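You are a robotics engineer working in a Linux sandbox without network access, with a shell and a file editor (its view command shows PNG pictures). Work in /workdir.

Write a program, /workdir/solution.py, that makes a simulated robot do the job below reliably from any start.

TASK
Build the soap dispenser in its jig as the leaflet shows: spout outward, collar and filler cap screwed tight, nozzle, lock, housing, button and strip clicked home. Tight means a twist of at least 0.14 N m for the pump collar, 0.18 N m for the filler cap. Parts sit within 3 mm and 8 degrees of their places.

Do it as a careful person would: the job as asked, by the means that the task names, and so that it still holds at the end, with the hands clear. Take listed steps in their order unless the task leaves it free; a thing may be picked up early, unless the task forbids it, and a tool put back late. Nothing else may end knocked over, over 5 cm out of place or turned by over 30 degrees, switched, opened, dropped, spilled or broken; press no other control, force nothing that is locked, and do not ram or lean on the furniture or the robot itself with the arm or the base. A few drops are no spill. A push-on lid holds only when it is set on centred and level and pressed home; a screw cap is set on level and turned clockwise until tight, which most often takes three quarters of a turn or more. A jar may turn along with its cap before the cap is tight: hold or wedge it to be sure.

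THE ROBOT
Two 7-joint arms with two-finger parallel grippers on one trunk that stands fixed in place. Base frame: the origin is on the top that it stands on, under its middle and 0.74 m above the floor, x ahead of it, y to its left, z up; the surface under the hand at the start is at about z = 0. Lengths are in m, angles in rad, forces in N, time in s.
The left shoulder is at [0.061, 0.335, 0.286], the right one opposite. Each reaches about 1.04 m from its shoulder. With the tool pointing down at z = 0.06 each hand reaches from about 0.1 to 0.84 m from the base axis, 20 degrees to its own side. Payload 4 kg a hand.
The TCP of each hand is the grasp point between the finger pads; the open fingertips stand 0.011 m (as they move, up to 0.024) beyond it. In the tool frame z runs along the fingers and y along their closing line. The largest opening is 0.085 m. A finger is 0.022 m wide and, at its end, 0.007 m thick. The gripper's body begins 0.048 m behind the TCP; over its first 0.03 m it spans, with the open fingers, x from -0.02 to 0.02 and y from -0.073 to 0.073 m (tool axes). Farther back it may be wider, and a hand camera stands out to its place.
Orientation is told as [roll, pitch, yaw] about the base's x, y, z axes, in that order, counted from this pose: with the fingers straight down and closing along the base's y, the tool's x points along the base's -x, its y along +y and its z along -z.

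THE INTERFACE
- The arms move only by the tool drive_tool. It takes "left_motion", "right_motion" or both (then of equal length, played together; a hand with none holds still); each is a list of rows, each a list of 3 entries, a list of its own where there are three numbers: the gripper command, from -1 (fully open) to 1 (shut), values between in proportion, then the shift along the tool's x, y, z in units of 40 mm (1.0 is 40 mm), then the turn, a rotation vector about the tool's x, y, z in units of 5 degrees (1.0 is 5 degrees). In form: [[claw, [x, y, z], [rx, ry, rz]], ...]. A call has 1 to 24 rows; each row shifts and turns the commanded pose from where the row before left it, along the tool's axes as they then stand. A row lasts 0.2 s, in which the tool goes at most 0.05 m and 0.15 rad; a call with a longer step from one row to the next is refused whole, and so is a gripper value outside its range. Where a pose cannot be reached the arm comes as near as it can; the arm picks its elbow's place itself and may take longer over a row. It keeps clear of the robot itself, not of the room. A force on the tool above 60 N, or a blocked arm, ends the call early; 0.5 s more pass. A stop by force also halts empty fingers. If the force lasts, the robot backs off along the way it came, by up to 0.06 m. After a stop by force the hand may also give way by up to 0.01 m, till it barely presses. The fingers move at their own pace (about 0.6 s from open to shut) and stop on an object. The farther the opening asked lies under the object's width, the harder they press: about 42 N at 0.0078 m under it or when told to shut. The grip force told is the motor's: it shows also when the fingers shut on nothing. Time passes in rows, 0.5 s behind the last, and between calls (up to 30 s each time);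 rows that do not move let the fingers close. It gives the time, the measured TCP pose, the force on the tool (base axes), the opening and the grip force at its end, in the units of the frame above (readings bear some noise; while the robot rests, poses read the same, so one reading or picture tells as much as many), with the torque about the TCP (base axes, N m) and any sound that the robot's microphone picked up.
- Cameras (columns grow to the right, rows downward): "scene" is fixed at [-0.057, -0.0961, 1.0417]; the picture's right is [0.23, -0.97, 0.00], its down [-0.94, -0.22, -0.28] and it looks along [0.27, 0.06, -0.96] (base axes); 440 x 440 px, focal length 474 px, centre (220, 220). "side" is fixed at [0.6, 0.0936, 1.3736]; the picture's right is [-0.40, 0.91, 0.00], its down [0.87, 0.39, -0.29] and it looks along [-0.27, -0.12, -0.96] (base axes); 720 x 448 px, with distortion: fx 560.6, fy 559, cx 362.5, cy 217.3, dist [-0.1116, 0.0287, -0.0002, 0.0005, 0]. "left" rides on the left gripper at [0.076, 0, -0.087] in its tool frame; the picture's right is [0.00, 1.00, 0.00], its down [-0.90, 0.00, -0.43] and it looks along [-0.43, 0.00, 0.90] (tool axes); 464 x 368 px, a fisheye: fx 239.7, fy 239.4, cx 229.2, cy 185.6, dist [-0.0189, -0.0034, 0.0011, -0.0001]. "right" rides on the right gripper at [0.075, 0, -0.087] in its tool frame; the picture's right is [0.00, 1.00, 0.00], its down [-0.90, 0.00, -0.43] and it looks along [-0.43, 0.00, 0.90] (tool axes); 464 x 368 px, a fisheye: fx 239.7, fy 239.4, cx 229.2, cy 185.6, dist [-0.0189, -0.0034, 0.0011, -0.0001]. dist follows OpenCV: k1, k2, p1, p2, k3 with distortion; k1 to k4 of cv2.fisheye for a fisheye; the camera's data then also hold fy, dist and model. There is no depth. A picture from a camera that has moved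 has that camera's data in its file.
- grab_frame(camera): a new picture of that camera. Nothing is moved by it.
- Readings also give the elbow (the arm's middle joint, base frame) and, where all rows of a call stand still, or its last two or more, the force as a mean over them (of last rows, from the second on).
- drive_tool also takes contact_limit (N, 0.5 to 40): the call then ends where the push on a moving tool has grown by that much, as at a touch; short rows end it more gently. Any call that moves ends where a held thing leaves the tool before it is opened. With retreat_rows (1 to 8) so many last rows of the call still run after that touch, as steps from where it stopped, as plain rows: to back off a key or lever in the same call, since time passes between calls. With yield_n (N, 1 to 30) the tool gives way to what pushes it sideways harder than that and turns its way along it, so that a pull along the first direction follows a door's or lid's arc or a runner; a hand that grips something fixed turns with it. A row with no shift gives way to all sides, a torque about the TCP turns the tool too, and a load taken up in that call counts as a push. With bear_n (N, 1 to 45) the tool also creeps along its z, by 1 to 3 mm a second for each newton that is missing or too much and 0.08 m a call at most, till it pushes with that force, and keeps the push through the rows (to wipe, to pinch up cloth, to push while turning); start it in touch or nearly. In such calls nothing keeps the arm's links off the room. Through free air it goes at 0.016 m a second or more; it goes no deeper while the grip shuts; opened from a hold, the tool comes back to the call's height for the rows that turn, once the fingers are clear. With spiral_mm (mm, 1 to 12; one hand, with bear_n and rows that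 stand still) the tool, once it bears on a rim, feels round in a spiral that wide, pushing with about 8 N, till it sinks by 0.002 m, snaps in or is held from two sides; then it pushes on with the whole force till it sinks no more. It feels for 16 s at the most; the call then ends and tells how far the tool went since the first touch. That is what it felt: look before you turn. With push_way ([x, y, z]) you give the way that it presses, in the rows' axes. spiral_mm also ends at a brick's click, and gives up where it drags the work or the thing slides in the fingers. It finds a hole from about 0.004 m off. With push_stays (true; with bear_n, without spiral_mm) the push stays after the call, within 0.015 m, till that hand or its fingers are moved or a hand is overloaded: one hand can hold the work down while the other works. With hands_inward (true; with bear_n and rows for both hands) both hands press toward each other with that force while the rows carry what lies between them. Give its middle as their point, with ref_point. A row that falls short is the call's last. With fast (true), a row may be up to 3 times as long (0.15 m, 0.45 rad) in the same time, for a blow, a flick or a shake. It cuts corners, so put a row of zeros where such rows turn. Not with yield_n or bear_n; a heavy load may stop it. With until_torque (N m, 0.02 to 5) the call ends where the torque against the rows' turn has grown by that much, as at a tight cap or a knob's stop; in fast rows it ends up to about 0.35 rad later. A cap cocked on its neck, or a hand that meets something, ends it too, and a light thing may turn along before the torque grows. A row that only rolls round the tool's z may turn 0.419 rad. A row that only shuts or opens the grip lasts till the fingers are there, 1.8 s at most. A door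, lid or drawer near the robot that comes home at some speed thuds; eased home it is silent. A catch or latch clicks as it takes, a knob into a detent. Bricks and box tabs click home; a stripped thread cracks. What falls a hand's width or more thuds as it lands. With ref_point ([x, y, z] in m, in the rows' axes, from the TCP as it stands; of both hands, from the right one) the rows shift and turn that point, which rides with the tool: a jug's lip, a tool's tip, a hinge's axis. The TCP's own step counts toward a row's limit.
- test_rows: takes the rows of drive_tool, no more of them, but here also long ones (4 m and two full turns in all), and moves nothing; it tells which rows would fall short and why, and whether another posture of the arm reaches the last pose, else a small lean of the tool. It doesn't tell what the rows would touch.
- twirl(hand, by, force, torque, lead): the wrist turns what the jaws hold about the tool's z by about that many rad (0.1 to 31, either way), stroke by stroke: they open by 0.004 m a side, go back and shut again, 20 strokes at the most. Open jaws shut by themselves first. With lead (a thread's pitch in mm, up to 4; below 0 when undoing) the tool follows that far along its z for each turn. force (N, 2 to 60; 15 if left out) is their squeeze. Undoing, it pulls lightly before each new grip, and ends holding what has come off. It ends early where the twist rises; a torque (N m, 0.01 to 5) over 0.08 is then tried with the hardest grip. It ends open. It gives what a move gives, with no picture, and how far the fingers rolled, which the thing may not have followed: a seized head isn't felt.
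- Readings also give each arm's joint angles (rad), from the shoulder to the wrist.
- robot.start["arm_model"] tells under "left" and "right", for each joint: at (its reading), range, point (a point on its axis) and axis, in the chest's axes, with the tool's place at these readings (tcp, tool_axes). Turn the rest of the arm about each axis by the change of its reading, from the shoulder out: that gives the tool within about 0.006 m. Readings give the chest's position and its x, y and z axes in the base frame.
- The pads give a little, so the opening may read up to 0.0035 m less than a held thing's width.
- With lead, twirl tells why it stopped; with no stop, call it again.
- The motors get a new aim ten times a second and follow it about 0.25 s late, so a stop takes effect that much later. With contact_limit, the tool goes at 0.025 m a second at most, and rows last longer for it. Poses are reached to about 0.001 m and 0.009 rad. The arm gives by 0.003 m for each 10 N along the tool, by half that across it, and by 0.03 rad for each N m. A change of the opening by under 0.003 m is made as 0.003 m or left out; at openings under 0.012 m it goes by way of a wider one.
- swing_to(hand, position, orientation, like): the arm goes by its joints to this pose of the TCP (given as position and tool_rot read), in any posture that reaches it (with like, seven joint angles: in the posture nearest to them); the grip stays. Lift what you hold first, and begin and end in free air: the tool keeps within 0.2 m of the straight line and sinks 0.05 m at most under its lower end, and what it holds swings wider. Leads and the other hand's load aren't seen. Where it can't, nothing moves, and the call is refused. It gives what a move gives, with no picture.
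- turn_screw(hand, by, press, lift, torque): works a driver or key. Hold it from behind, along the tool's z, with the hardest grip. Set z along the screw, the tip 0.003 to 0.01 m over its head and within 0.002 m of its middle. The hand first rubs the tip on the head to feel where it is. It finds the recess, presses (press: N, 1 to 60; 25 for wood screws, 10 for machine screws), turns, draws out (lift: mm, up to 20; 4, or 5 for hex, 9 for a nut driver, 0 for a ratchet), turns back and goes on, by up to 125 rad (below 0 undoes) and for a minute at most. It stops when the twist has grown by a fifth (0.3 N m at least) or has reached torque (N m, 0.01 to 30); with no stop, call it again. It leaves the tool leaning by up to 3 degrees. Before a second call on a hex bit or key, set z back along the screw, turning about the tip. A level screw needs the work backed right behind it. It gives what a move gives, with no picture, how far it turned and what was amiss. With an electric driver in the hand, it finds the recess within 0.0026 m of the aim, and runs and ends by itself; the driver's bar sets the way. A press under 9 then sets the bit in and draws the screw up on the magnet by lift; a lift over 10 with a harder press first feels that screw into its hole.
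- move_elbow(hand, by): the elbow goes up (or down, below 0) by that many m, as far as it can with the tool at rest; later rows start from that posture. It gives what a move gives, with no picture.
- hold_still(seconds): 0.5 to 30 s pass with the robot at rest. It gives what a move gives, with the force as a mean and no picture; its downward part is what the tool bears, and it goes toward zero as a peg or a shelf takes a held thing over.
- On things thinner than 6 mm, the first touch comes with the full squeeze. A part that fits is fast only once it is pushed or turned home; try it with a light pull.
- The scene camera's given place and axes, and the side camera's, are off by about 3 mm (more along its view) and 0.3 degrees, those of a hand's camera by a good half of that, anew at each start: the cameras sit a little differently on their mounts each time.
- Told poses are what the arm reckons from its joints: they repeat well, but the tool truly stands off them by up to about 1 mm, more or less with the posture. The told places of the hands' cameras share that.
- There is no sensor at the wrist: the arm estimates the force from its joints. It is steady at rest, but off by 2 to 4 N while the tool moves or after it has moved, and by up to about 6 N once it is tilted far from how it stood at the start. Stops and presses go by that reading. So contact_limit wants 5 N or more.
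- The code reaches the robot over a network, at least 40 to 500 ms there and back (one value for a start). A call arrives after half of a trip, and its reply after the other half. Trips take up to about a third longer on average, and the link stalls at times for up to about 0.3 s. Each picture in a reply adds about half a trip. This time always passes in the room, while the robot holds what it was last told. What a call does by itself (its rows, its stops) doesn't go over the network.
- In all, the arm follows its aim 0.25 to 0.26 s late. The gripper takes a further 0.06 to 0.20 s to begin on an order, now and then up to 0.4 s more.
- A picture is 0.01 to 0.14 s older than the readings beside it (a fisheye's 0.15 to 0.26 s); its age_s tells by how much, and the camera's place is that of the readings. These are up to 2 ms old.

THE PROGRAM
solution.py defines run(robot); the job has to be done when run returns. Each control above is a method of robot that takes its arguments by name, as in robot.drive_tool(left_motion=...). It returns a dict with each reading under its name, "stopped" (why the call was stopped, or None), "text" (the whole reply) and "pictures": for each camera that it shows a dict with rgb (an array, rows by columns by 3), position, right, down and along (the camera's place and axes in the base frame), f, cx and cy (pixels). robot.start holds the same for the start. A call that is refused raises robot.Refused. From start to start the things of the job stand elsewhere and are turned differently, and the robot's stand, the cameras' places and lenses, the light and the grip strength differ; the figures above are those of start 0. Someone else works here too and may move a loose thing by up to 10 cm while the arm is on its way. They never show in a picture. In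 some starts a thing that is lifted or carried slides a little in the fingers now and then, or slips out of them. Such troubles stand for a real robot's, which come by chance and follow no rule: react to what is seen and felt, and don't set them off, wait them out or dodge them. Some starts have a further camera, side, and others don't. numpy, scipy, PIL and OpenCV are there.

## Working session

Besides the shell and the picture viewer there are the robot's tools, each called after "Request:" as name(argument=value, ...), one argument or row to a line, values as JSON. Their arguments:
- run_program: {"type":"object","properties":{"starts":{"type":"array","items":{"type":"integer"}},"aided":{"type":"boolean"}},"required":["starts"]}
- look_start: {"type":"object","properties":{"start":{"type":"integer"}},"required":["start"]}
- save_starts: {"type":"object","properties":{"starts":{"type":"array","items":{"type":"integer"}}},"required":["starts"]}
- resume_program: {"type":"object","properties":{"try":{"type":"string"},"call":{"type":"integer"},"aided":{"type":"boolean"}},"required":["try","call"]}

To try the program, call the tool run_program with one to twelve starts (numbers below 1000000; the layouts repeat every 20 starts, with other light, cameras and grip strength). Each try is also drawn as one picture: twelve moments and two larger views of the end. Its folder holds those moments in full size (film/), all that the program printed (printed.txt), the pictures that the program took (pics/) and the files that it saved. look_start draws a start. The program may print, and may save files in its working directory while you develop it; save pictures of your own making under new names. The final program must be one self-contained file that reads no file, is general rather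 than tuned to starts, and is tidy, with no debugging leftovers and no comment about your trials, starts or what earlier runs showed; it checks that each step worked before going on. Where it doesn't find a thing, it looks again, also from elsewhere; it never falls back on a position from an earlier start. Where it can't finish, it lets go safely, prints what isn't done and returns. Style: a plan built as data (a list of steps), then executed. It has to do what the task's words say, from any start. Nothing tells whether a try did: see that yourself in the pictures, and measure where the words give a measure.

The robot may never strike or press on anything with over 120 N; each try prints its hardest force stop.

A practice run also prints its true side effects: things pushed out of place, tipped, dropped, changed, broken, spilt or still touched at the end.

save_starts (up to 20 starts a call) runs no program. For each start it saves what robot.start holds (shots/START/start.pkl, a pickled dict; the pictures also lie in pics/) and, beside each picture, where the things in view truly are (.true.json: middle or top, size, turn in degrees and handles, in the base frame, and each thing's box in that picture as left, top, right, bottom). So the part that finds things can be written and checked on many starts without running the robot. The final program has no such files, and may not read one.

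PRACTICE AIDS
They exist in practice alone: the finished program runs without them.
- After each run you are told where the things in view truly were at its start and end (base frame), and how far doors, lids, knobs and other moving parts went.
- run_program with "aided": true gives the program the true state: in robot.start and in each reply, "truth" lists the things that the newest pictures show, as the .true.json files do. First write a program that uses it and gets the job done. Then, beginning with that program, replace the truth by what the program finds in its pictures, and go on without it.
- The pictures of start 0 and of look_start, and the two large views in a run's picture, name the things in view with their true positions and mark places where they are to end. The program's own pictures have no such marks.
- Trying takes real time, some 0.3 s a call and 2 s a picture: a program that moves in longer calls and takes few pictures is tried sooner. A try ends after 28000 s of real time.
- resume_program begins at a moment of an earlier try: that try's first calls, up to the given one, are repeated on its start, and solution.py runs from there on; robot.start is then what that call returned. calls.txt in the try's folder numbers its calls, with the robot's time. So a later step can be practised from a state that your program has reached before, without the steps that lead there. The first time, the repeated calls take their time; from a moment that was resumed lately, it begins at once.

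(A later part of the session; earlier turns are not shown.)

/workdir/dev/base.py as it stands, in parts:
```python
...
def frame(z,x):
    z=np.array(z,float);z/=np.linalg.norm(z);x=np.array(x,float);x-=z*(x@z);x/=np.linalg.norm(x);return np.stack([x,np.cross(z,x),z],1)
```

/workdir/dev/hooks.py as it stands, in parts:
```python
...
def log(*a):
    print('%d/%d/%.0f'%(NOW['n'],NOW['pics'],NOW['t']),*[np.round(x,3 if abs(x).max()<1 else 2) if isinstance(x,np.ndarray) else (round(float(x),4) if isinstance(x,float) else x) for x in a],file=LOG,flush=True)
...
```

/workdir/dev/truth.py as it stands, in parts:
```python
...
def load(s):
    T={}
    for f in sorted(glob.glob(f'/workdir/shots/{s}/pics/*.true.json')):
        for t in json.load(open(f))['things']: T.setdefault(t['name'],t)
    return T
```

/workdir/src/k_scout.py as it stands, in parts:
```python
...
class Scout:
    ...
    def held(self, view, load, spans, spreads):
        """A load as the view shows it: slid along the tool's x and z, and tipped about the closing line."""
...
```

Request:
run_program(
  starts=[1,2,3,4,5,6,8,9,10,11,12,13],
  aided=true,
)

```text
start 1: the program ran to its end; ended at 1030 s after 651 calls; force stops 0; side effects: none; picture: runs/020_start1/film.png
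truly, at the start (base frame, m): pump body middle [0.266, 0.341, 0.02], turned -52.0 degrees; check valve middle [0.257, -0.079, 0.011], turned 90.0 degrees; pump spring middle [0.308, 0.055, 0.011], turned -13.0 degrees; blue piston middle [0.29, 0.27, 0.02], turned 24.0 degrees; tank seal middle [0.515, -0.363, 0.005], turned -66.0 degrees; soap tank middle [0.485, -0.258, 0.028], turned 171.0 degrees; filler sieve middle [0.342, -0.227, 0.011], turned -23.0 degrees; pump collar middle [0.519, 0.023, 0.007], turned -77.0 degrees; soap nozzle middle [0.323, 0.318, 0.006], turned 168.0 degrees; lock barrel middle [0.279, -0.187, 0.009], turned -111.0 degrees; pump housing middle [0.498, 0.236, 0.024], turned -99.0 degrees; push button middle [0.546, 0.106, 0.008], turned -172.0 degrees; filler cap middle [0.276, -0.017, 0.009], turned 2.0 degrees; front strip middle [0.526, -0.082, 0.006], turned 133.0 degrees; back plate middle [0.416, -0.02, 0.024], turned -90.0 degrees; leaflet middle [0.691, 0.007, 0.133], turned -92.0 degrees
truly, at the end (base frame, m): pump body middle [0.415, 0.051, 0.034], turned -90.0 degrees; check valve middle [0.415, 0.051, 0.029], turned 76.0 degrees; pump spring middle [0.415, 0.05, 0.033], turned -19.0 degrees; blue piston middle [0.415, 0.051, 0.063], turned 23.0 degrees; tank seal middle [0.416, -0.009, 0.019], turned 22.0 degrees; soap tank middle [0.416, -0.052, 0.052], turned -90.0 degrees; filler sieve middle [0.416, -0.092, 0.077], turned -18.0 degrees; pump collar middle [0.415, 0.051, 0.05], turned -77.0 degrees; soap nozzle middle [0.416, 0.099, 0.027], turned -91.0 degrees; lock barrel middle [0.417, -0.132, 0.03], turned -60.0 degrees; pump housing middle [0.416, 0.051, 0.038], turned -90.0 degrees; push button middle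 [0.415, 0.051, 0.08], turned -172.0 degrees; filler cap middle [0.416, -0.093, 0.081], turned 169.0 degrees; front strip middle [0.416, -0.029, 0.07], turned 90.0 degrees; pressure gauge middle [0.446, -0.46, 0.026], turned -90.0 degrees; hose tail middle [0.346, -0.435, 0.02], turned -90.0 degrees
soap nozzle: the fingers did not close on it as expected
The dispenser is built.

start 2: the program ran to its end; ended at 1194 s after 697 calls; force stops 0; side effects: none; picture: runs/020_start2/film.png
truly, at the start (base frame, m): pump body middle [0.094, 0.029, 0.02], turned -169.0 degrees; check valve middle [0.167, 0.164, 0.011], turned 108.0 degrees; pump spring middle [0.367, 0.208, 0.011], turned -35.0 degrees; blue piston middle [0.237, -0.165, 0.02], turned -79.0 degrees; tank seal middle [0.437, -0.21, 0.005], turned 117.0 degrees; soap tank middle [0.211, 0.02, 0.028], turned 39.0 degrees; filler sieve middle [0.173, -0.207, 0.011], turned 175.0 degrees; pump collar middle [0.19, 0.266, 0.007], turned 28.0 degrees; soap nozzle middle [0.211, 0.173, 0.006], turned 52.0 degrees; lock barrel middle [0.477, 0.011, 0.009], turned -55.0 degrees; pump housing middle [0.547, 0.26, 0.024], turned -55.0 degrees; push button middle [0.408, 0.339, 0.008], turned 80.0 degrees; filler cap middle [0.47, -0.101, 0.009], turned -88.0 degrees; front strip middle [0.403, -0.288, 0.006], turned -135.0 degrees; leaflet middle [0.64, -0.02, 0.133], turned -90.0 degrees; pressure gauge middle [0.396, -0.46, 0.026], turned -90.0 degrees
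truly, at the end (base frame, m): pump body middle [0.365, 0.05, 0.034], turned -180.0 degrees; check valve middle [0.365, 0.05, 0.029], turned 93.0 degrees; pump spring middle [0.366, 0.05, 0.033], turned -37.0 degrees; blue piston middle [0.365, 0.05, 0.063], turned -38.0 degrees; tank seal middle [0.366, -0.009, 0.019], turned 163.0 degrees; soap tank middle [0.366, -0.052, 0.052], turned -89.0 degrees; filler sieve middle [0.366, -0.093, 0.077], turned 164.0 degrees; pump collar middle [0.365, 0.05, 0.05], turned 27.0 degrees; soap nozzle middle [0.365, 0.099, 0.027], turned -90.0 degrees; lock barrel middle [0.366, -0.132, 0.031], turned -86.0 degrees; pump housing middle [0.366, 0.051, 0.038], turned -90.0 degrees; push button middle [0.365, 0.05, 0.08], turned 65.0 degrees; filler cap middle [0.366, -0.093, 0.081], turned 78.0 degrees; front strip middle [0.366, -0.029, 0.07], turned -90.0 degrees; pressure gauge middle [0.396, -0.46, 0.026], turned -90.0 degrees
pump body: the fingers did not close on it as expected
The dispenser is built.

start 3: the program ran to its end; ended at 1364 s after 739 calls; force stops 0; side effects: none; picture: runs/020_start3/film.png
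truly, at the start (base frame, m): pump body middle [0.273, 0.165, 0.02], turned -104.0 degrees; check valve middle [0.44, -0.106, 0.011], turned 67.0 degrees; pump spring middle [0.454, 0.125, 0.011], turned -45.0 degrees; blue piston middle [0.51, -0.103, 0.02], turned 27.0 degrees; tank seal middle [0.155, -0.24, 0.005], turned -44.0 degrees; soap tank middle [0.288, -0.34, 0.028], turned 55.0 degrees; filler sieve middle [0.188, -0.184, 0.011], turned 19.0 degrees; pump collar middle [0.278, 0.242, 0.007], turned 80.0 degrees; soap nozzle middle [0.497, 0.178, 0.006], turned -120.0 degrees; lock barrel middle [0.493, -0.193, 0.009], turned 156.0 degrees; pump housing middle [0.351, 0.164, 0.024], turned 70.0 degrees; push button middle [0.144, 0.252, 0.008], turned 91.0 degrees; filler cap middle [0.155, -0.077, 0.009], turned -167.0 degrees; front strip middle [0.398, -0.421, 0.006], turned -149.0 degrees; leaflet middle [0.643, -0.095, 0.133], turned -91.0 degrees; pressure gauge middle [0.396, -0.51, 0.026], turned -90.0 degrees
truly, at the end (base frame, m): pump body middle [0.365, 0.0, 0.034], turned -180.0 degrees; check valve middle [0.365, 0.001, 0.029], turned 159.0 degrees; pump spring middle [0.365, 0.0, 0.033], turned -53.0 degrees; blue piston middle [0.365, 0.0, 0.063], turned 57.0 degrees; tank seal middle [0.366, -0.059, 0.019], turned 36.0 degrees; soap tank middle [0.366, -0.102, 0.052], turned -90.0 degrees; filler sieve middle [0.367, -0.143, 0.077], turned 49.0 degrees; pump collar middle [0.365, 0.0, 0.05], turned 81.0 degrees; soap nozzle middle [0.365, 0.049, 0.027], turned -88.0 degrees; lock barrel middle [0.366, -0.182, 0.03], turned 139.0 degrees; pump housing middle [0.366, 0.001, 0.038], turned 90.0 degrees; push button middle [0.365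, 0.0, 0.08], turned 93.0 degrees; filler cap middle [0.366, -0.143, 0.081], turned 0.0 degrees; front strip middle [0.366, -0.08, 0.07], turned -89.0 degrees; pressure gauge middle [0.396, -0.51, 0.026], turned -90.0 degrees
The dispenser is built.

start 4: the program ran to its end; ended at 1142 s after 711 calls; force stops 0; side effects: none; picture: runs/020_start4/film.png
truly, at the start (base frame, m): pump body middle [0.47, 0.311, 0.02], turned -128.0 degrees; check valve middle [0.365, 0.298, 0.011], turned -87.0 degrees; pump spring middle [0.501, 0.006, 0.011], turned -75.0 degrees; blue piston middle [0.229, 0.384, 0.02], turned 109.0 degrees; tank seal middle [0.154, 0.012, 0.005], turned -84.0 degrees; soap tank middle [0.241, 0.033, 0.028], turned 104.0 degrees; filler sieve middle [0.307, -0.139, 0.011], turned 93.0 degrees; pump collar middle [0.334, 0.348, 0.007], turned 93.0 degrees; soap nozzle middle [0.543, 0.277, 0.006], turned 45.0 degrees; lock barrel middle [0.372, -0.131, 0.009], turned -116.0 degrees; pump housing middle [0.547, 0.153, 0.024], turned 24.0 degrees; push button middle [0.173, 0.289, 0.008], turned 87.0 degrees; filler cap middle [0.276, 0.167, 0.009], turned -107.0 degrees; front strip middle [0.539, -0.183, 0.006], turned 11.0 degrees; back plate middle [0.416, 0.08, 0.024], turned -90.0 degrees; leaflet middle [0.699, 0.063, 0.133], turned -89.0 degrees
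truly, at the end (base frame, m): pump body middle [0.416, 0.151, 0.034], turned -180.0 degrees; check valve middle [0.416, 0.151, 0.029], turned -83.0 degrees; pump spring middle [0.416, 0.15, 0.033], turned -23.0 degrees; tank seal middle [0.416, 0.091, 0.019], turned -125.0 degrees; soap tank middle [0.416, 0.048, 0.052], turned -89.0 degrees; filler sieve middle [0.416, 0.008, 0.077], turned 92.0 degrees; pump collar middle [0.416, 0.151, 0.05], turned 92.0 degrees; soap nozzle middle [0.415, 0.199, 0.027], turned -90.0 degrees; lock barrel middle [0.417, -0.032, 0.03], turned -1.0 degrees; pump housing middle [0.416, 0.15, 0.038], turned 0.0 degrees; push button middle [0.416, 0.151, 0.08], turned 163.0 degrees; filler cap middle [0.417, 0.007, 0.081], turned 60.0 degrees; front strip middle [0.416, 0.071, 0.07], turned 91.0 degrees; pressure gauge middle [0.446, -0.36, 0.026], turned -90.0 degrees; hose tail middle [0.346, -0.393, 0.02], turned -90.0 degrees; hose tail middle [0.346, -0.451, 0.02], turned -90.0 degrees
The dispenser is built.

start 5: the program ran to its end; ended at 340 s after 172 calls; force stops 0; side effects: none; picture: runs/020_start5/film.png
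truly, at the start (base frame, m): pump body middle [0.369, 0.371, 0.02], turned -65.0 degrees; check valve middle [0.171, 0.061, 0.011], turned -47.0 degrees; pump spring middle [0.155, -0.009, 0.011], turned -87.0 degrees; blue piston middle [0.365, 0.311, 0.02], turned 50.0 degrees; tank seal middle [0.106, 0.133, 0.005], turned 83.0 degrees; soap tank middle [0.212, -0.274, 0.028], turned -54.0 degrees; filler sieve middle [0.07, -0.196, 0.011], turned 148.0 degrees; pump collar middle [0.055, 0.131, 0.007], turned 59.0 degrees; soap nozzle middle [0.163, 0.157, 0.006], turned -128.0 degrees; lock barrel middle [0.142, -0.052, 0.009], turned -159.0 degrees; pump housing middle [0.16, 0.273, 0.024], turned 19.0 degrees; push button middle [0.225, 0.393, 0.008], turned 99.0 degrees; filler cap middle [0.061, -0.072, 0.009], turned -179.0 degrees; front strip middle [0.095, -0.139, 0.006], turned -13.0 degrees; leaflet middle [0.48, -0.081, 0.133], turned -103.0 degrees; back plate middle [0.266, 0.03, 0.024], turned -90.0 degrees
truly, at the end (base frame, m): pump body middle [0.369, 0.371, 0.02], turned -65.0 degrees; check valve middle [0.171, 0.061, 0.011], turned -47.0 degrees; pump spring middle [0.155, -0.009, 0.011], turned -87.0 degrees; blue piston middle [0.365, 0.311, 0.02], turned 50.0 degrees; tank seal middle [0.266, 0.041, 0.019], turned 40.0 degrees; soap tank middle [0.212, -0.274, 0.028], turned -54.0 degrees; filler sieve middle [0.07, -0.196, 0.011], turned 148.0 degrees; pump collar middle [0.055, 0.131, 0.007], turned 59.0 degrees; soap nozzle middle [0.163, 0.157, 0.006], turned -128.0 degrees; lock barrel middle [0.275, 0.014, 0.023], turned 76.0 degrees; pump housing middle [0.16, 0.273, 0.024], turned 19.0 degrees; push button middle [0.225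, 0.393, 0.008], turned 99.0 degrees; filler cap middle [0.061, -0.072, 0.009], turned -179.0 degrees; front strip middle [0.095, -0.139, 0.006], turned -13.0 degrees; pressure gauge middle [0.296, -0.41, 0.026], turned -90.0 degrees
lock barrel: it slipped out of the fingers
lock barrel: the fingers cannot get at it
lock barrel: the fingers cannot get at it
Not done: lock barrel, soap nozzle, pump body, check valve, pump spring, blue piston, pump collar, pump housing, push button, soap tank, front strip, filler sieve, filler cap

start 6: the program ran to its end; ended at 625 s after 268 calls; force stops 0; side effects: sd seal is still touched; picture: runs/020_start6/film.png
truly, at the start (base frame, m): pump body middle [0.36, 0.014, 0.02], turned -86.0 degrees; check valve middle [0.346, 0.302, 0.011], turned -75.0 degrees; pump spring middle [0.101, 0.219, 0.011], turned -81.0 degrees; blue piston middle [0.29, -0.234, 0.02], turned 45.0 degrees; tank seal middle [0.174, -0.231, 0.005], turned -63.0 degrees; soap tank middle [0.346, -0.347, 0.028], turned 68.0 degrees; filler sieve middle [0.073, -0.114, 0.011], turned -117.0 degrees; pump collar middle [0.166, 0.177, 0.007], turned -56.0 degrees; soap nozzle middle [0.293, 0.261, 0.006], turned -19.0 degrees; lock barrel middle [0.266, 0.183, 0.009], turned -69.0 degrees; pump housing middle [0.137, -0.014, 0.024], turned 159.0 degrees; push button middle [0.081, 0.143, 0.008], turned -66.0 degrees; filler cap middle [0.112, -0.251, 0.009], turned 149.0 degrees; front strip middle [0.364, -0.173, 0.006], turned -31.0 degrees; leaflet middle [0.529, -0.06, 0.133], turned -87.0 degrees; pressure gauge middle [0.296, -0.46, 0.026], turned -90.0 degrees
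truly, at the end (base frame, m): pump body middle [0.36, 0.014, 0.02], turned -86.0 degrees; check valve middle [0.346, 0.302, 0.011], turned -75.0 degrees; pump spring middle [0.101, 0.219, 0.011], turned -81.0 degrees; blue piston middle [0.29, -0.234, 0.02], turned 45.0 degrees; tank seal middle [0.48, -0.414, 0.408], turned -165.0 degrees; soap tank middle [0.346, -0.347, 0.028], turned 68.0 degrees; filler sieve middle [0.073, -0.114, 0.011], turned -117.0 degrees; pump collar middle [0.166, 0.177, 0.007], turned -56.0 degrees; soap nozzle middle [0.293, 0.261, 0.006], turned -19.0 degrees; lock barrel middle [0.266, 0.183, 0.009], turned -69.0 degrees; pump housing middle [0.137, -0.014, 0.024], turned 159.0 degrees; push button middle [0.081, 0.143, 0.008], turned -66.0 degrees; filler cap middle [0.112, -0.251, 0.009], turned 149.0 degrees; front strip middle [0.364, -0.173, 0.006], turned -31.0 degrees; pressure gauge middle [0.296, -0.46, 0.026], turned -90.0 degrees
tank seal: it slipped out of the fingers
tank seal: it is nowhere to be seen
tank seal: it is nowhere to be seen
Not done: tank seal, lock barrel, soap nozzle, pump body, check valve, pump spring, blue piston, pump collar, pump housing, push button, soap tank, front strip, filler sieve, filler cap

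start 8: the program ran to its end; ended at 271 s after 137 calls; force stops 0; side effects: none; picture: runs/020_start8/film.png
truly, at the start (base frame, m): pump body middle [0.079, 0.241, 0.02], turned 80.0 degrees; check valve middle [0.406, 0.131, 0.011], turned 158.0 degrees; pump spring middle [0.227, -0.048, 0.011], turned -117.0 degrees; blue piston middle [0.445, 0.078, 0.02], turned 67.0 degrees; tank seal middle [0.438, -0.144, 0.005], turned 96.0 degrees; soap tank middle [0.147, -0.105, 0.028], turned 69.0 degrees; filler sieve middle [0.051, -0.224, 0.011], turned 113.0 degrees; pump collar middle [0.221, 0.231, 0.007], turned 20.0 degrees; soap nozzle middle [0.32, 0.2, 0.006], turned -32.0 degrees; lock barrel middle [0.453, -0.232, 0.009], turned 0.0 degrees; pump housing middle [0.1, 0.036, 0.024], turned 7.0 degrees; push button middle [0.365, 0.277, 0.008], turned -80.0 degrees; filler cap middle [0.315, -0.321, 0.009], turned -110.0 degrees; front strip middle [0.433, -0.047, 0.006], turned -162.0 degrees; leaflet middle [0.587, 0.013, 0.133], turned -90.0 degrees; pressure gauge middle [0.346, -0.46, 0.026], turned -90.0 degrees
truly, at the end (base frame, m): pump body middle [0.079, 0.241, 0.02], turned 80.0 degrees; check valve middle [0.406, 0.131, 0.011], turned 158.0 degrees; pump spring middle [0.227, -0.048, 0.011], turned -117.0 degrees; blue piston middle [0.445, 0.078, 0.02], turned 67.0 degrees; tank seal middle [0.389, -0.212, 0.005], turned 107.0 degrees; soap tank middle [0.147, -0.105, 0.028], turned 69.0 degrees; filler sieve middle [0.051, -0.224, 0.011], turned 113.0 degrees; pump collar middle [0.221, 0.231, 0.007], turned 20.0 degrees; soap nozzle middle [0.32, 0.2, 0.006], turned -32.0 degrees; lock barrel middle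 [0.47, -0.278, 0.016], turned 148.0 degrees; pump housing middle [0.1, 0.036, 0.024], turned 7.0 degrees; push button middle [0.365, 0.277, 0.008], turned -80.0 degrees; filler cap middle [0.315, -0.321, 0.009], turned -110.0 degrees; front strip middle [0.433, -0.047, 0.006], turned -162.0 degrees; pressure gauge middle [0.346, -0.46, 0.026], turned -90.0 degrees; leaflet middle [0.587, 0.013, 0.133], turned -90.0 degrees
lock barrel: the right hand did not get through: it fell short
lock barrel: the right hand did not get through: it fell short
lock barrel: the right hand did not get through: it fell short
right arm: the right hand did not get through: it fell short
right arm: the right hand did not get through: it fell short
right arm: the right hand did not get through: it fell short
Not done: lock barrel, soap nozzle, pump body, check valve, pump spring, blue piston, pump collar, pump housing, push button, soap tank, front strip, filler sieve, filler cap

start 9: the program ran to its end; ended at 1401 s after 897 calls; force stops 0; side effects: none; picture: runs/020_start9/film.png
truly, at the start (base frame, m): pump body middle [0.075, 0.123, 0.02], turned 84.0 degrees; check valve middle [0.166, 0.095, 0.011], turned -4.0 degrees; pump spring middle [0.159, 0.3, 0.011], turned -122.0 degrees; blue piston middle [0.169, -0.189, 0.02], turned -163.0 degrees; tank seal middle [0.413, 0.07, 0.005], turned -62.0 degrees; soap tank middle [0.233, -0.281, 0.028], turned -51.0 degrees; filler sieve middle [0.412, -0.106, 0.011], turned 103.0 degrees; pump collar middle [0.12, 0.044, 0.007], turned 145.0 degrees; soap nozzle middle [0.263, 0.277, 0.006], turned 117.0 degrees; lock barrel middle [0.177, -0.073, 0.009], turned 95.0 degrees; pump housing middle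 [0.417, 0.261, 0.024], turned 100.0 degrees; push button middle [0.303, 0.37, 0.008], turned -115.0 degrees; filler cap middle [0.414, 0.009, 0.009], turned -157.0 degrees; front strip middle [0.139, -0.14, 0.006], turned -174.0 degrees; leaflet middle [0.576, -0.028, 0.133], turned -93.0 degrees; pressure gauge middle [0.346, -0.41, 0.026], turned -90.0 degrees
truly, at the end (base frame, m): 
lock barrel: the left hand did not get through: it fell short
soap nozzle: the left hand did not get through: stopped in row 18 (left hand): the arm was blocked (upper arm on something outside); the commanded pose is now the measured one
left hand: the left hand did not get through: stopped in row 4 (left hand): the arm was blocked (upper arm on something outside); the commanded pose is now the measured one
soap nozzle: it slipped out of the fingers
pump collar: the left hand did not get through: it fell short
left hand: the left hand did not get through: it fell short
pump collar: the left hand did not get through: it fell short
left hand: the left hand did not get through: it fell short
pump collar: it does not go into its seat
Not done: pump collar, pump housing, push button, soap tank, front strip, filler sieve, filler cap

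start 10: the program ran to its end; ended at 1193 s after 682 calls; force stops 0; side effects: none; picture: runs/020_start10/film.png
truly, at the start (base frame, m): pump body middle [0.396, 0.254, 0.02], turned -6.0 degrees; check valve middle [0.279, 0.013, 0.011], turned 70.0 degrees; pump spring middle [0.491, 0.351, 0.011], turned -69.0 degrees; blue piston middle [0.49, 0.275, 0.02], turned -79.0 degrees; tank seal middle [0.345, -0.18, 0.005], turned 68.0 degrees; soap tank middle [0.463, -0.29, 0.028], turned -18.0 degrees; filler sieve middle [0.35, -0.01, 0.011], turned 11.0 degrees; pump collar middle [0.318, 0.333, 0.007], turned 102.0 degrees; soap nozzle middle [0.197, 0.199, 0.006], turned -174.0 degrees; lock barrel middle [0.289, 0.149, 0.009], turned 95.0 degrees; pump housing middle [0.526, 0.042, 0.024], turned -176.0 degrees; push button middle [0.435, 0.408, 0.008], turned -38.0 degrees; filler cap middle [0.192, 0.003, 0.009], turned -140.0 degrees; front strip middle [0.53, -0.112, 0.006], turned -103.0 degrees; back plate middle [0.416, 0.03, 0.024], turned -90.0 degrees; leaflet middle [0.669, 0.096, 0.133], turned -90.0 degrees
truly, at the end (base frame, m): pump body middle [0.415, 0.1, 0.034], turned 0.0 degrees; check valve middle [0.415, 0.1, 0.029], turned 118.0 degrees; pump spring middle [0.416, 0.1, 0.033], turned -68.0 degrees; blue piston middle [0.415, 0.1, 0.063], turned -81.0 degrees; tank seal middle [0.416, 0.041, 0.019], turned 67.0 degrees; soap tank middle [0.416, -0.002, 0.052], turned -90.0 degrees; filler sieve middle [0.416, -0.043, 0.077], turned -79.0 degrees; pump collar middle [0.415, 0.1, 0.05], turned 102.0 degrees; soap nozzle middle [0.416, 0.149, 0.027], turned -92.0 degrees; lock barrel middle [0.417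, -0.083, 0.03], turned 61.0 degrees; pump housing middle [0.416, 0.1, 0.038], turned -180.0 degrees; push button middle [0.415, 0.1, 0.08], turned -54.0 degrees; filler cap middle [0.416, -0.043, 0.081], turned 13.0 degrees; front strip middle [0.416, 0.02, 0.07], turned -89.0 degrees; pressure gauge middle [0.446, -0.41, 0.026], turned -90.0 degrees; hose tail middle [0.346, -0.385, 0.02], turned -90.0 degrees
The dispenser is built.

start 11: the program ran to its end; ended at 1357 s after 756 calls; force stops 0; side effects: none; picture: runs/020_start11/film.png
truly, at the start (base frame, m): pump body middle [0.276, 0.229, 0.02], turned -58.0 degrees; check valve middle [0.551, -0.072, 0.011], turned -115.0 degrees; pump spring middle [0.238, 0.084, 0.011], turned 165.0 degrees; blue piston middle [0.183, 0.016, 0.02], turned 23.0 degrees; tank seal middle [0.548, 0.058, 0.005], turned 8.0 degrees; soap tank middle [0.105, -0.188, 0.028], turned -7.0 degrees; filler sieve middle [0.449, -0.265, 0.011], turned -11.0 degrees; pump collar middle [0.265, 0.16, 0.007], turned 37.0 degrees; soap nozzle middle [0.18, 0.279, 0.006], turned -46.0 degrees; lock barrel middle [0.419, -0.212, 0.009], turned 8.0 degrees; pump housing middle [0.467, 0.347, 0.024], turned 27.0 degrees; push button middle [0.307, 0.318, 0.008], turned -83.0 degrees; filler cap middle [0.63, -0.218, 0.009], turned -17.0 degrees; front strip middle [0.378, -0.286, 0.006], turned -3.0 degrees; leaflet middle [0.683, 0.032, 0.133], turned -91.0 degrees; back plate middle [0.416, -0.02, 0.024], turned -90.0 degrees
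truly, at the end (base frame, m): pump body middle [0.415, 0.05, 0.034], turned -90.0 degrees; check valve middle [0.416, 0.05, 0.029], turned -120.0 degrees; pump spring middle [0.415, 0.051, 0.033], turned 162.0 degrees; blue piston middle [0.416, 0.05, 0.063], turned 38.0 degrees; tank seal middle [0.416, -0.01, 0.019], turned 11.0 degrees; soap tank middle [0.415, -0.053, 0.052], turned -90.0 degrees; filler sieve middle [0.416, -0.094, 0.077], turned 32.0 degrees; pump collar middle [0.415, 0.05, 0.05], turned 63.0 degrees; soap nozzle middle [0.415, 0.098, 0.027], turned -89.0 degrees; lock barrel middle [0.416, -0.133, 0.031], turned -92.0 degrees; pump housing middle [0.416, 0.05, 0.038], turned 0.0 degrees; push button middle [0.416, 0.05, 0.08], turned -83.0 degrees; filler cap middle [0.415, -0.094, 0.081], turned -180.0 degrees; front strip middle [0.415, -0.031, 0.07], turned 90.0 degrees; pressure gauge middle [0.446, -0.46, 0.026], turned -90.0 degrees; hose tail middle [0.346, -0.435, 0.02], turned -90.0 degrees
pump collar: it slipped out of the fingers
The dispenser is built.

start 12: the program ran to its end; ended at 1254 s after 732 calls; force stops 0; side effects: none; picture: runs/020_start12/film.png
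truly, at the start (base frame, m): pump body middle [0.269, 0.223, 0.02], turned 151.0 degrees; check valve middle [0.469, 0.233, 0.011], turned -11.0 degrees; pump spring middle [0.27, 0.076, 0.011], turned 114.0 degrees; blue piston middle [0.459, 0.156, 0.02], turned -76.0 degrees; tank seal middle [0.175, 0.165, 0.005], turned 164.0 degrees; soap tank middle [0.13, 0.049, 0.028], turned 8.0 degrees; filler sieve middle [0.345, -0.214, 0.011], turned -92.0 degrees; pump collar middle [0.351, 0.355, 0.007], turned -72.0 degrees; soap nozzle middle [0.3, 0.362, 0.006], turned -174.0 degrees; lock barrel middle [0.492, -0.151, 0.009], turned 35.0 degrees; pump housing middle [0.432, 0.443, 0.024], turned 73.0 degrees; push button middle [0.205, 0.412, 0.008], turned -92.0 degrees; filler cap middle [0.177, 0.304, 0.009], turned -143.0 degrees; front strip middle [0.123, -0.113, 0.006], turned 106.0 degrees; leaflet middle [0.631, 0.15, 0.133], turned -89.0 degrees; back plate middle [0.366, 0.13, 0.024], turned -90.0 degrees
truly, at the end (base frame, m): pump body middle [0.365, 0.2, 0.034], turned 180.0 degrees; check valve middle [0.366, 0.2, 0.029], turned -11.0 degrees; pump spring middle [0.365, 0.2, 0.033], turned 166.0 degrees; blue piston middle [0.365, 0.2, 0.063], turned -76.0 degrees; tank seal middle [0.366, 0.14, 0.019], turned 162.0 degrees; soap tank middle [0.365, 0.097, 0.052], turned -90.0 degrees; filler sieve middle [0.366, 0.057, 0.077], turned -92.0 degrees; pump collar middle [0.365, 0.2, 0.05], turned -72.0 degrees; soap nozzle middle [0.366, 0.249, 0.027], turned -92.0 degrees; lock barrel middle [0.365, 0.017, 0.03], turned -167.0 degrees; pump housing middle [0.365, 0.2, 0.038], turned 0.0 degrees; push button middle [0.365, 0.2, 0.08],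 turned -60.0 degrees; filler cap middle [0.366, 0.057, 0.081], turned 31.0 degrees; front strip middle [0.365, 0.12, 0.07], turned 91.0 degrees; pressure gauge middle [0.396, -0.31, 0.026], turned -90.0 degrees; leaflet middle [0.64, -0.59, 0.133], turned -90.0 degrees
pump housing: it slipped out of the fingers
The dispenser is built.

start 13: the program ran to its end; ended at 1034 s after 637 calls; force stops 0; side effects: none; picture: runs/020_start13/film.png
truly, at the start (base frame, m): pump body middle [0.239, 0.164, 0.02], turned 34.0 degrees; check valve middle [0.137, 0.164, 0.011], turned 49.0 degrees; pump spring middle [0.337, -0.104, 0.011], turned -84.0 degrees; blue piston middle [0.513, 0.172, 0.02], turned 167.0 degrees; tank seal middle [0.297, 0.019, 0.005], turned -69.0 degrees; soap tank middle [0.54, -0.042, 0.028], turned 90.0 degrees; filler sieve middle [0.262, 0.072, 0.011], turned 43.0 degrees; pump collar middle [0.3, 0.139, 0.007], turned 167.0 degrees; soap nozzle middle [0.388, 0.274, 0.006], turned -26.0 degrees; lock barrel middle [0.349, 0.019, 0.009], turned 80.0 degrees; pump housing middle [0.329, 0.376, 0.024], turned 116.0 degrees; push button middle [0.167, 0.337, 0.008], turned -77.0 degrees; filler cap middle [0.569, -0.19, 0.009], turned 84.0 degrees; front strip middle [0.169, -0.046, 0.006], turned -75.0 degrees; back plate middle [0.416, 0.08, 0.024], turned -90.0 degrees; leaflet middle [0.688, 0.099, 0.133], turned -90.0 degrees
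truly, at the end (base frame, m): pump body middle [0.415, 0.15, 0.034], turned 0.0 degrees; check valve middle [0.416, 0.15, 0.029], turned 70.0 degrees; pump spring middle [0.416, 0.15, 0.033], turned -95.0 degrees; blue piston middle [0.416, 0.15, 0.063], turned 166.0 degrees; tank seal middle [0.416, 0.09, 0.019], turned -85.0 degrees; soap tank middle [0.54, -0.042, 0.028], turned 90.0 degrees; filler sieve middle [0.262, 0.072, 0.011], turned 43.0 degrees; pump collar middle [0.415, 0.15, 0.05], turned 167.0 degrees; soap nozzle middle [0.415, 0.199, 0.027], turned -90.0 degrees; lock barrel middle [0.416, -0.033, 0.03], turned 131.0 degrees; pump housing middle [0.44, 0.273, 0.029], turned 75.0 degrees; push button middle [0.167, 0.337, 0.008], turned -77.0 degrees; filler cap middle [0.569, -0.19, 0.009], turned 84.0 degrees; front strip middle [0.169, -0.046, 0.006], turned -75.0 degrees; pressure gauge middle [0.446, -0.36, 0.026], turned -90.0 degrees; hose tail middle [0.346, -0.393, 0.02], turned -90.0 degrees
lock barrel: it slipped out of the fingers
pump housing: it does not go into its seat
left hand: it slipped out of the fingers
pump housing: the fingers did not close on it as expected
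pump housing: the fingers did not close on it as expected
Not done: pump housing, push button, soap tank, front strip, filler sieve, filler cap
```

```bash
cd /workdir && cat > /tmp/a.py <<'E'
import pickle,glob,numpy as np,re
np.set_printoptions(suppress=True,precision=1,linewidth=200)
H=pickle.load(open('runs/020_start12/held.pkl','rb'))
print(len(H),sum(h[-1] is not None for h in H)); print(next(h[-1] for h in H if h[-1]))
for d in sorted(glob.glob('runs/020_*'))+['runs/019_start18']:
    L=open(d+'/log.txt').read().split('\n'); k=0
    for i,l in enumerate(L):
        if ' pick ' in l: k+=1; p=l
        if ' width ' in l: w=l
        if 'left the tool' in l:
            tr=[x for x in L[:i] if 'travel' in x][-1]
            print(d[9:],'pick#',k,p.split('[')[0],'| closed',w.split()[0],'|',l[:70],'|',tr[:100])
E
python3 /tmp/a.py
```

```text
286 286
{'name': 'tank seal', 'centre': [0.176, 0.165, 0.005], 'size': [0.024, 0.023, 0.01], 'yaw': 163.0, 'tilt': 2, 'foot_top_z': [0.0, 0.011]}
start11 pick# 11 395/55/641 pick pump collar left   | closed 400/55/650 | 405/56/654    > drive_tool stopped in row 1 (left hand): the held thin | 404/56/653 travel left rows 7 z 0.1 0.1 [0.419 0.12  0.1  ] 89.9891
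start12 pick# 11 406/59/688 pick pump housing left   | closed 411/59/694 | 414/60/697    > drive_tool hardest press of base, trunk or arm so far: | 408/59/689 travel left rows 3 z 0.11 0.0834 [0.432 0.443 0.083] 163.5468
start13 pick# 4 149/24/289 pick lock barrel right   | closed 154/24/296 | 164/26/305    > drive_tool stopped in row 3 (right hand): the held thi | 163/26/303 travel right rows 4 z 0.115 0.115 [ 0.416 -0.034  0.079] -90.383
start13 pick# 14 510/72/858 pick pump housing left   | closed 515/72/864 | 578/75/942    > drive_tool stopped in row 3 (left hand): the held thin | 575/75/937 travel left rows 7 z 0.15 0.15 [0.43  0.3   0.064] 120.0
start5 pick# 3 124/23/251 pick lock barrel left   | closed 129/23/259 | 135/24/266    > drive_tool stopped in row 11 (left hand): the held thi | 133/24/262 travel left rows 12 z 0.115 0.115 [ 0.267 -0.014  0.115] 89.8755
start6 pick# 1 63/17/180 pick tank seal right moving  | closed 69/17/198 | 82/17/217    > drive_tool stopped in row 3 (right hand): the held thin | 71/17/199 travel right rows 11 z 0.1 0.1 [ 0.377 -0.1    0.04 ] -0.0
start9 pick# 4 177/29/355 pick soap nozzle left moving  | closed 182/29/366 | 433/37/716    > drive_tool heard: thud | hardest press of base, trunk  | 432/37/714 travel left rows 5 z 0.33 0.33 [0.27 0.12 0.33] 90.0
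start18 pick# 4 160/28/271 pick soap nozzle left moving  | closed 166/28/284 | 171/28/293    > drive_tool stopped in row 5 (left hand): the held thin | 168/28/285 travel left rows 50 z 0.1 0.1 [0.25  0.11  0.037] -90.0
```

```bash
cd /workdir && cat > dev/slides.py <<'E'
"""Changes of the true place of a held part in the tool frame."""
import pickle,glob,sys,numpy as np
np.set_printoptions(suppress=True,precision=1,linewidth=200)
for d in sys.argv[1:]:
    H=pickle.load(open(d+'/held.pkl','rb')); last=None; out=[]; n=0
    for c,t,ctl,hand,name,p,R,w,F,lp,lR,tr in H:
        if tr is None: continue
        q=(np.array(tr['centre'])-p)@R*1000; n+=1
        if last and last[0]==name and c-last[1]<4:
            dq=q-last[2]
            if np.abs(dq).max()>1.9 or abs(w-last[3])>0.001: out.append('%d/%.0f %s +%.0fs z%.0f d%s tilt %s>%s w %.1f>%.1f F%.0f'%(c,t,name.split()[1],t-t0,p[2]*1000,dq,last[4],tr['tilt'],last[3]*1000,w*1000,F[2]))
        else: t0=t
        last=(name,c,q,w,tr['tilt'])
    print(d[5:],n,len(H)); print(*['   '+o for o in out[:14]],sep='\n')
E
python3 dev/slides.py runs/020_start{1,2,3,4,5,6,8,10,11,12,13}
```

```text
020_start1 271 271
   413/645 collar +90s z70 d[-0.1 -0.3  2.8] tilt 0>0 w 33.6>50.7 F1
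020_start2 282 282
   460/774 collar +89s z75 d[ 1.4 -0.4  4.3] tilt 0>0 w 33.3>50.4 F0
020_start3 310 310
   73/187 seal +1s z100 d[-27.9   0.8  41. ] tilt 0>0 w 21.6>21.6 F-0
   74/189 seal +4s z100 d[  18.3 -131.7   14.4] tilt 0>0 w 21.6>21.6 F-0
   75/191 seal +5s z42 d[ 33.2  -0.3 -47.8] tilt 0>0 w 21.6>21.6 F-0
   81/198 seal +12s z30 d[ 2.1 -0.  -0.9] tilt 0>0 w 21.6>21.6 F-2
   82/199 seal +14s z27 d[ 1.1 -0.  -2.1] tilt 0>0 w 21.6>21.6 F-1
   480/873 collar +96s z71 d[-0.  -0.   1.5] tilt 0>0 w 33.7>50.8 F-1
020_start4 310 310
   443/679 collar +86s z75 d[-0.6 -0.3  4.6] tilt 0>0 w 32.8>48.8 F0
020_start5 28 28
   135/266 barrel +6s z114 d[-2.9 -8.4 58.5] tilt 1>90 w 19.6>8.8 F-2
020_start6 12 12

020_start8 25 25
   74/175 seal +1s z51 d[-0.2 -0.4 20.2] tilt 0>0 w 22.3>22.3 F-2
   76/176 seal +3s z101 d[-0.1  0.3 49.9] tilt 0>0 w 22.3>22.3 F1
   77/178 seal +5s z100 d[-62.2 121.8   0.1] tilt 0>0 w 22.3>22.3 F-0
   81/181 seal +8s z101 d[-70.4  -0.2   0.6] tilt 0>0 w 22.3>22.3 F1
   82/182 seal +9s z58 d[  0.1   0.5 -43.1] tilt 0>0 w 22.3>22.3 F1
   86/186 seal +13s z54 d[-0.1 -0.1 -3.7] tilt 0>0 w 22.3>22.3 F2
   87/187 seal +14s z52 d[ 0.2  0.2 -2.3] tilt 0>0 w 22.3>22.3 F3
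   88/189 seal +15s z48 d[ 0.1 -0.  -4. ] tilt 0>0 w 22.3>22.3 F3
020_start10 276 276
   88/190 seal +17s z47 d[-0.2 -0.  -0.7] tilt 1>1 w 22.3>23.6 F1
   443/777 collar +93s z75 d[-0.1 -0.6  5. ] tilt 0>0 w 33.6>50.8 F-1
020_start11 315 315
   403/653 collar +2s z46 d[-0.1  2.3 14. ] tilt 0>24 w 34.0>33.1 F-2
   405/654 collar +3s z52 d[ 0.3  0.7 11.2] tilt 24>0 w 33.1>23.7 F-2
   472/829 collar +93s z74 d[ 1.4 -0.9  3.9] tilt 0>0 w 33.6>50.8 F-2
020_start12 286 286
   397/642 collar +89s z74 d[0.3 1.1 3.9] tilt 0>0 w 34.0>51.2 F-0
   414/697 housing +2s z74 d[-1.  -0.  20.5] tilt 0>0 w 58.0>47.6 F-2
020_start13 248 248
   133/266 barrel +7s z114 d[0.9 2.8 0.8] tilt 86>1 w 19.5>19.5 F-0
   164/305 barrel +7s z115 d[-59.2 -10.   70.5] tilt 0>75 w 19.5>9.0 F0
   501/812 collar +90s z73 d[ 1.7 -0.7  3. ] tilt 0>0 w 32.6>49.6 F-1
   521/870 housing +5s z116 d[-0.1 -1.   6.8] tilt 0>0 w 57.9>57.9 F-2
   578/942 housing +76s z90 d[32.7  0.  25.1] tilt 0>90 w 57.9>48.3 F1
```

```bash
cd /workdir && python3 dev/stats.py runs/020_start{1,2,3} | sed -E 's/ hov [^E|]*(E[^ ]*)? ?(t[0-9]+)?/ \1 /' | cut -c1-170
```

```text
== runs/020_start1

seal m1.29 e-1.0,0.2 r held 0.2,0.0,-0.0 0.59 E-0.5,-1.5,-0.4  ag -0.1,-0.1 |5.7(-1,-2,2) in -0.7,0.1 0.70/76 
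barrel m1.33 e-1.0,-0.6 rM |-0.2(-2,-0,11) 
barrel m0.85 e-1.0,-0.5 r held -0.5,-1.1,-0.1 0.30 E-0.8,-1.1,0.2  ag -0.1,-0.5 |5.4(-0,-1,7) |-0.0(-1,-0,8)C in 0.7,0.7 0.57/70 
nozzle m1.19 e-0.4,-0.3 lM |0.5(-0,1,3) 
nozzle m1.45 e-0.6,-0.1 l !!soap nozzle the fingers did not close on it as expected 
nozzle m1.19 e0.7,-1.1 
nozzle m1.57 e-0.4,-0.4 l held 0.1,-0.1,1.0 0.48 E-0.9,0.2,-1.0  ag 0.1,0.5 |4.7(-0,-3,7) |-0.6(1,-3,9)C in 0.2,-1.5 0.56/68 
body m1.31 e-0.9,-0.6 r held 0.0,-0.8,-0.1 0.52 E-1.1,0.6,-0.4  ag -0.4,-0.7 |0.0(-1,-2,8) in -0.1,-0.5 0.59/183 
valve m1.37 e-1.2,0.3 r held -1.1,0.1,-1.0 0.44 E-0.6,-0.9,-0.0  ag -0.5,-0.2 |21.2(-0,-2,1) in 0.0,0.0 0.00/0 
spring m1.40 e-1.7,-0.6 r held -0.7,0.1,-0.9 0.54 E0.0,-1.1,0.7  ag -0.3,-0.1 |18.3(-0,-1,2) in -1.4,1.5 0.68/18 
piston m1.15 e-1.8,-1.0 r held -0.0,-0.8,0.3 0.53 E-1.0,-0.9,-0.9  ag -0.9,-0.8 |-0.5(-2,-1,8) in 0.4,0.9 0.55/56 
collar m1.34 e-1.6,0.1 r held -0.2,-1.2,-0.8 0.67 E-1.1,-0.0,1.1  ag -0.5,-0.0 |6.7(-3,-4,14) tw16.7 z4.5 tw2.09 z3.6 in 0.9,-0.0 0.58/92 
housin m1.28 e-0.8,-0.5 l held -0.2,-0.1,-0.6 0.75 E-0.3,-0.0,0.1  ag 0.6,0.2 |1.7(-0,-0,9) |0.3(-2,3,26)C in -0.2,-0.2 0.71/191 
button m1.30 e-0.9,-1.2 l held -0.8,-0.4,-0.1 0.53 E-0.5,-0.3,0.6  ag 0.6,0.2 |-0.7(2,-0,7)C in -0.0,-0.6 0.66/177 
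tank m1.27 e-1.1,-0.0 r held -1.1,0.2,0.7 0.59 E0.6,-2.5,-0.7  ag -0.5,-0.7 |-0.4(-2,0,7) in -0.6,1.5 0.60/337 
strip m1.50 e-1.6,0.1 r held -0.4,-0.5,0.5 0.67 E-0.6,-0.1,-0.1  ag -0.5,-0.3 |0.9(-1,-2,9) |-0.4(-3,-4,23)C in -0.0,0.2 0.66/119 
sieve m1.22 e-1.7,-0.7 r held -0.2,-0.9,-0.6 0.31 E-0.6,-0.9,0.5  ag -0.3,-0.8 |-0.2(-2,-2,11) in 0.8,0.5 0.61/89 
cap m1.43 e-1.3,-0.0 r held -1.3,-1.2,-0.2 0.65 E-1.3,-1.2,0.1  ag -0.1,-0.4 |5.7(-2,-1,12) tw15.7 z2.4 in 0.3,0.2 0.55/95
== runs/020_start2

seal m1.08 e-0.7,-0.4 r held 0.2,-0.7,-0.7 0.47 E-0.7,-0.6,0.5  ag -0.3,-0.0 |3.6(1,3,-0) in -0.3,-0.4 0.60/79 
barrel m1.14 e-1.8,-0.5 rM |3.1(-2,-1,5) 
barrel m0.67 e-3.6,0.2 r held -1.1,-0.7,0.2 0.39 E-1.1,-1.4,-0.7  ag -0.3,-0.4 |5.4(1,0,6) |-0.0(1,-1,9)C in 0.5,1.4 0.50/68 
nozzle m1.49 e0.7,-0.1 lM |0.8(-0,2,8) 
nozzle m1.52 e0.0,0.3 l held -0.6,-0.1,0.4 0.62 E0.1,0.5,-0.3  ag 0.1,0.3 |4.8(-2,1,7) |-0.5(-2,1,8)C in 0.2,-0.9 0.68/68 
body m1.44 e-0.3,0.6 lM 
body m1.44 e0.4,0.1 l !!pump body the fingers did not close on it as expected 
body m1.54 e0.7,0.8 
body m1.15 e-0.1,-0.3 r held 0.2,-0.7,-0.6 0.36 E-0.3,-0.9,0.0  ag -0.1,-0.8 |0.7(0,-0,8) in 0.2,0.7 0.48/185 
valve m1.14 e-0.4,-0.8 r held -0.4,-0.1,-0.4 0.28 E-0.1,-1.3,-1.1  ag 0.1,-0.6 |21.7(-0,-0,3) in 0.0,0.0 0.00/0 
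spring m1.34 e-0.3,-1.1 l held -0.9,0.1,-0.3 0.60 E-0.1,-0.3,0.1  ag 0.0,0.3 |18.2(-2,-1,1) in 0.4,0.1 0.69/22 
piston m1.35 e-0.0,-0.2 l held -0.5,-0.3,-0.2 0.70 E1.0,0.2,-0.1  ag 0.2,-0.0 |0.0(-4,1,9) in 0.5,-0.7 0.67/69 
collar m1.49 e0.5,0.4 lM |-0.6(-2,-1,6) 
collar m1.46 e-0.0,-0.4 l held 0.1,-0.1,-1.0 0.82 E-0.2,-0.8,0.8  ag -0.8,-0.5 |7.4(-4,1,14) tw15.5 z6.7 tw3.36 z6.0 in -0.9,0.3 0.48/90 
housin m1.30 e-0.3,-0.0 l held 0.1,-0.0,-1.0 0.71 E-0.4,-0.1,0.8  ag 0.3,0.2 |2.2(-2,2,10) |1.1(-4,4,21)C in 0.1,-0.1 0.71/191 
button m1.28 e0.4,-0.9 l held -1.3,0.0,-0.2 0.61 E0.0,0.1,0.3  ag 0.2,-0.0 |-0.4(-2,-1,5)C in 0.6,-0.6 0.67/171 
tank m1.37 e0.6,0.3 l held -1.4,0.2,0.9 0.61 E0.0,1.5,-1.0  ag 0.3,0.4 |-1.0(-2,4,8) in 0.6,-0.4 0.67/358 
strip m1.56 e-0.5,0.1 r held -0.2,-0.4,-0.2 0.63 E-0.0,-1.5,-0.1  ag 0.4,-0.1 |1.0(-1,2,7) |-0.1(-3,-1,26)C in -0.7,-2.4 0.57/121 
sieve m1.26 e-0.2,0.0 l held -0.2,-0.2,-0.7 0.57 E0.3,0.2,1.0  ag 0.0,0.2 |0.4(-1,1,7) in 0.2,0.5 0.71/87 
cap m1.16 e-0.7,-0.1 r held -0.9,-1.0,-0.4 0.64 E-0.7,-1.2,-0.4  ag -0.3,-0.5 |5.6(-2,-1,8) tw15.7 z2.6 in -0.9,2.6 0.48/95
== runs/020_start3

seal m1.11 e1.5,-0.2 rM |-4.0(-1,-1,6) 
seal m1.53 e1.0,-0.6 
seal m1.19 e1.3,-0.6 rM |-0.9(-2,0,1) 
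seal m1.02 e1.0,-0.1 r held -0.2,0.7,-0.5 0.45 E1.0,1.0,0.2  ag 0.1,-0.3 |4.5(-2,0,1) in 0.2,1.0 0.62/76 
barrel m1.29 e1.3,-0.2 rM |-0.7(-2,-1,5) 
barrel m1.39 e2.1,0.5 rM |2.0(-3,0,7) 
barrel m0.86 e1.7,-0.2 r held -0.6,1.3,0.6 0.36 E1.2,-0.4,-0.1  ag 0.1,-0.6 |5.2(-2,-0,4) |0.1(-4,-0,8)C in 0.2,0.4 0.53/72 
nozzle m1.32 e0.3,0.3 lM |0.4(-1,1,6) 
nozzle m1.45 e0.0,0.3 l held -0.2,0.4,0.3 0.46 E0.1,-0.8,-0.4  ag 0.1,0.4 |4.9(-1,-1,9) |-0.2(-1,2,10)C in 0.4,0.1 0.60/70 
body m1.28 e-0.2,0.1 l held 0.1,-0.1,-0.3 0.63 E-0.0,0.1,0.3  ag 0.2,0.4 |0.3(-3,1,8) in 0.3,0.1 0.71/187 
valve m1.30 e1.4,0.0 r held -0.6,0.0,-0.6 0.34 E0.2,0.6,-0.3  ag -0.0,0.3 |20.9(-4,1,0) in 0.0,0.0 0.00/0 
spring m1.34 e-0.6,0.1 l held -0.6,0.2,-0.0 0.60 E-0.2,1.0,-0.1  ag 0.0,-0.1 |18.6(0,-1,1) in -0.3,-1.4 0.55/19 
piston m1.05 e1.3,-0.1 r held -0.5,0.9,-0.1 0.47 E0.7,-0.0,-0.9  ag 0.3,0.7 |-0.1(-3,0,9) in 0.1,-0.1 0.57/69 
collar m1.26 e1.2,-0.3 r held -0.3,1.8,-0.6 0.72 E1.8,-0.6,1.0  ag -0.7,-0.1 |6.7(-2,-2,13) tw16.9 z3.2 tw2.39 z3.6 in -0.9,-1.6 0.55/90 
housin m1.17 e-0.5,0.8 l held -0.1,0.2,-0.5 0.74 E-0.2,0.6,0.8  ag 0.4,0.4 |1.6(-2,2,9) |0.5(-5,5,26)C in 0.5,0.1 0.70/192 
button m1.35 e0.5,-0.3 lM 
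button m1.18 e-0.7,-0.4 l held -0.8,0.0,-0.7 0.58 E0.4,-0.3,0.3  ag 0.9,0.8 |-0.1(-1,-0,8)C in -0.1,-0.8 0.64/177 
tank m1.28 e-0.5,-0.3 l held -0.4,-0.1,0.9 0.61 E0.2,0.4,-1.5  ag 0.0,0.3 |-1.2(-1,1,8) in -0.1,0.1 0.61/372 
strip m1.47 e1.3,0.3 r held -0.2,1.0,0.1 0.45 E1.0,1.6,-0.5  ag 0.0,-0.2 |4.6(-3,-2,13) |1.1(-3,0,11) |0.0(-6,-2,21)C in 1.0,-0.3 0.70/119 
sieve m1.17 e-0.4,0.4 l held 0.2,0.4,-0.8 0.43 E-0.1,0.2,1.1  ag 0.2,0.6 |0.4(-1,-0,9) in 0.8,-0.0 0.57/89 
cap m1.39 e-0.6,0.6 l held -0.3,0.1,-0.4 0.86 E-0.4,0.1,0.1  ag 0.2,0.8 |5.6(-2,2,10) tw15.3 z3.6 tw0.55 z3.1 in -0.9,0.2 0.63/94
```

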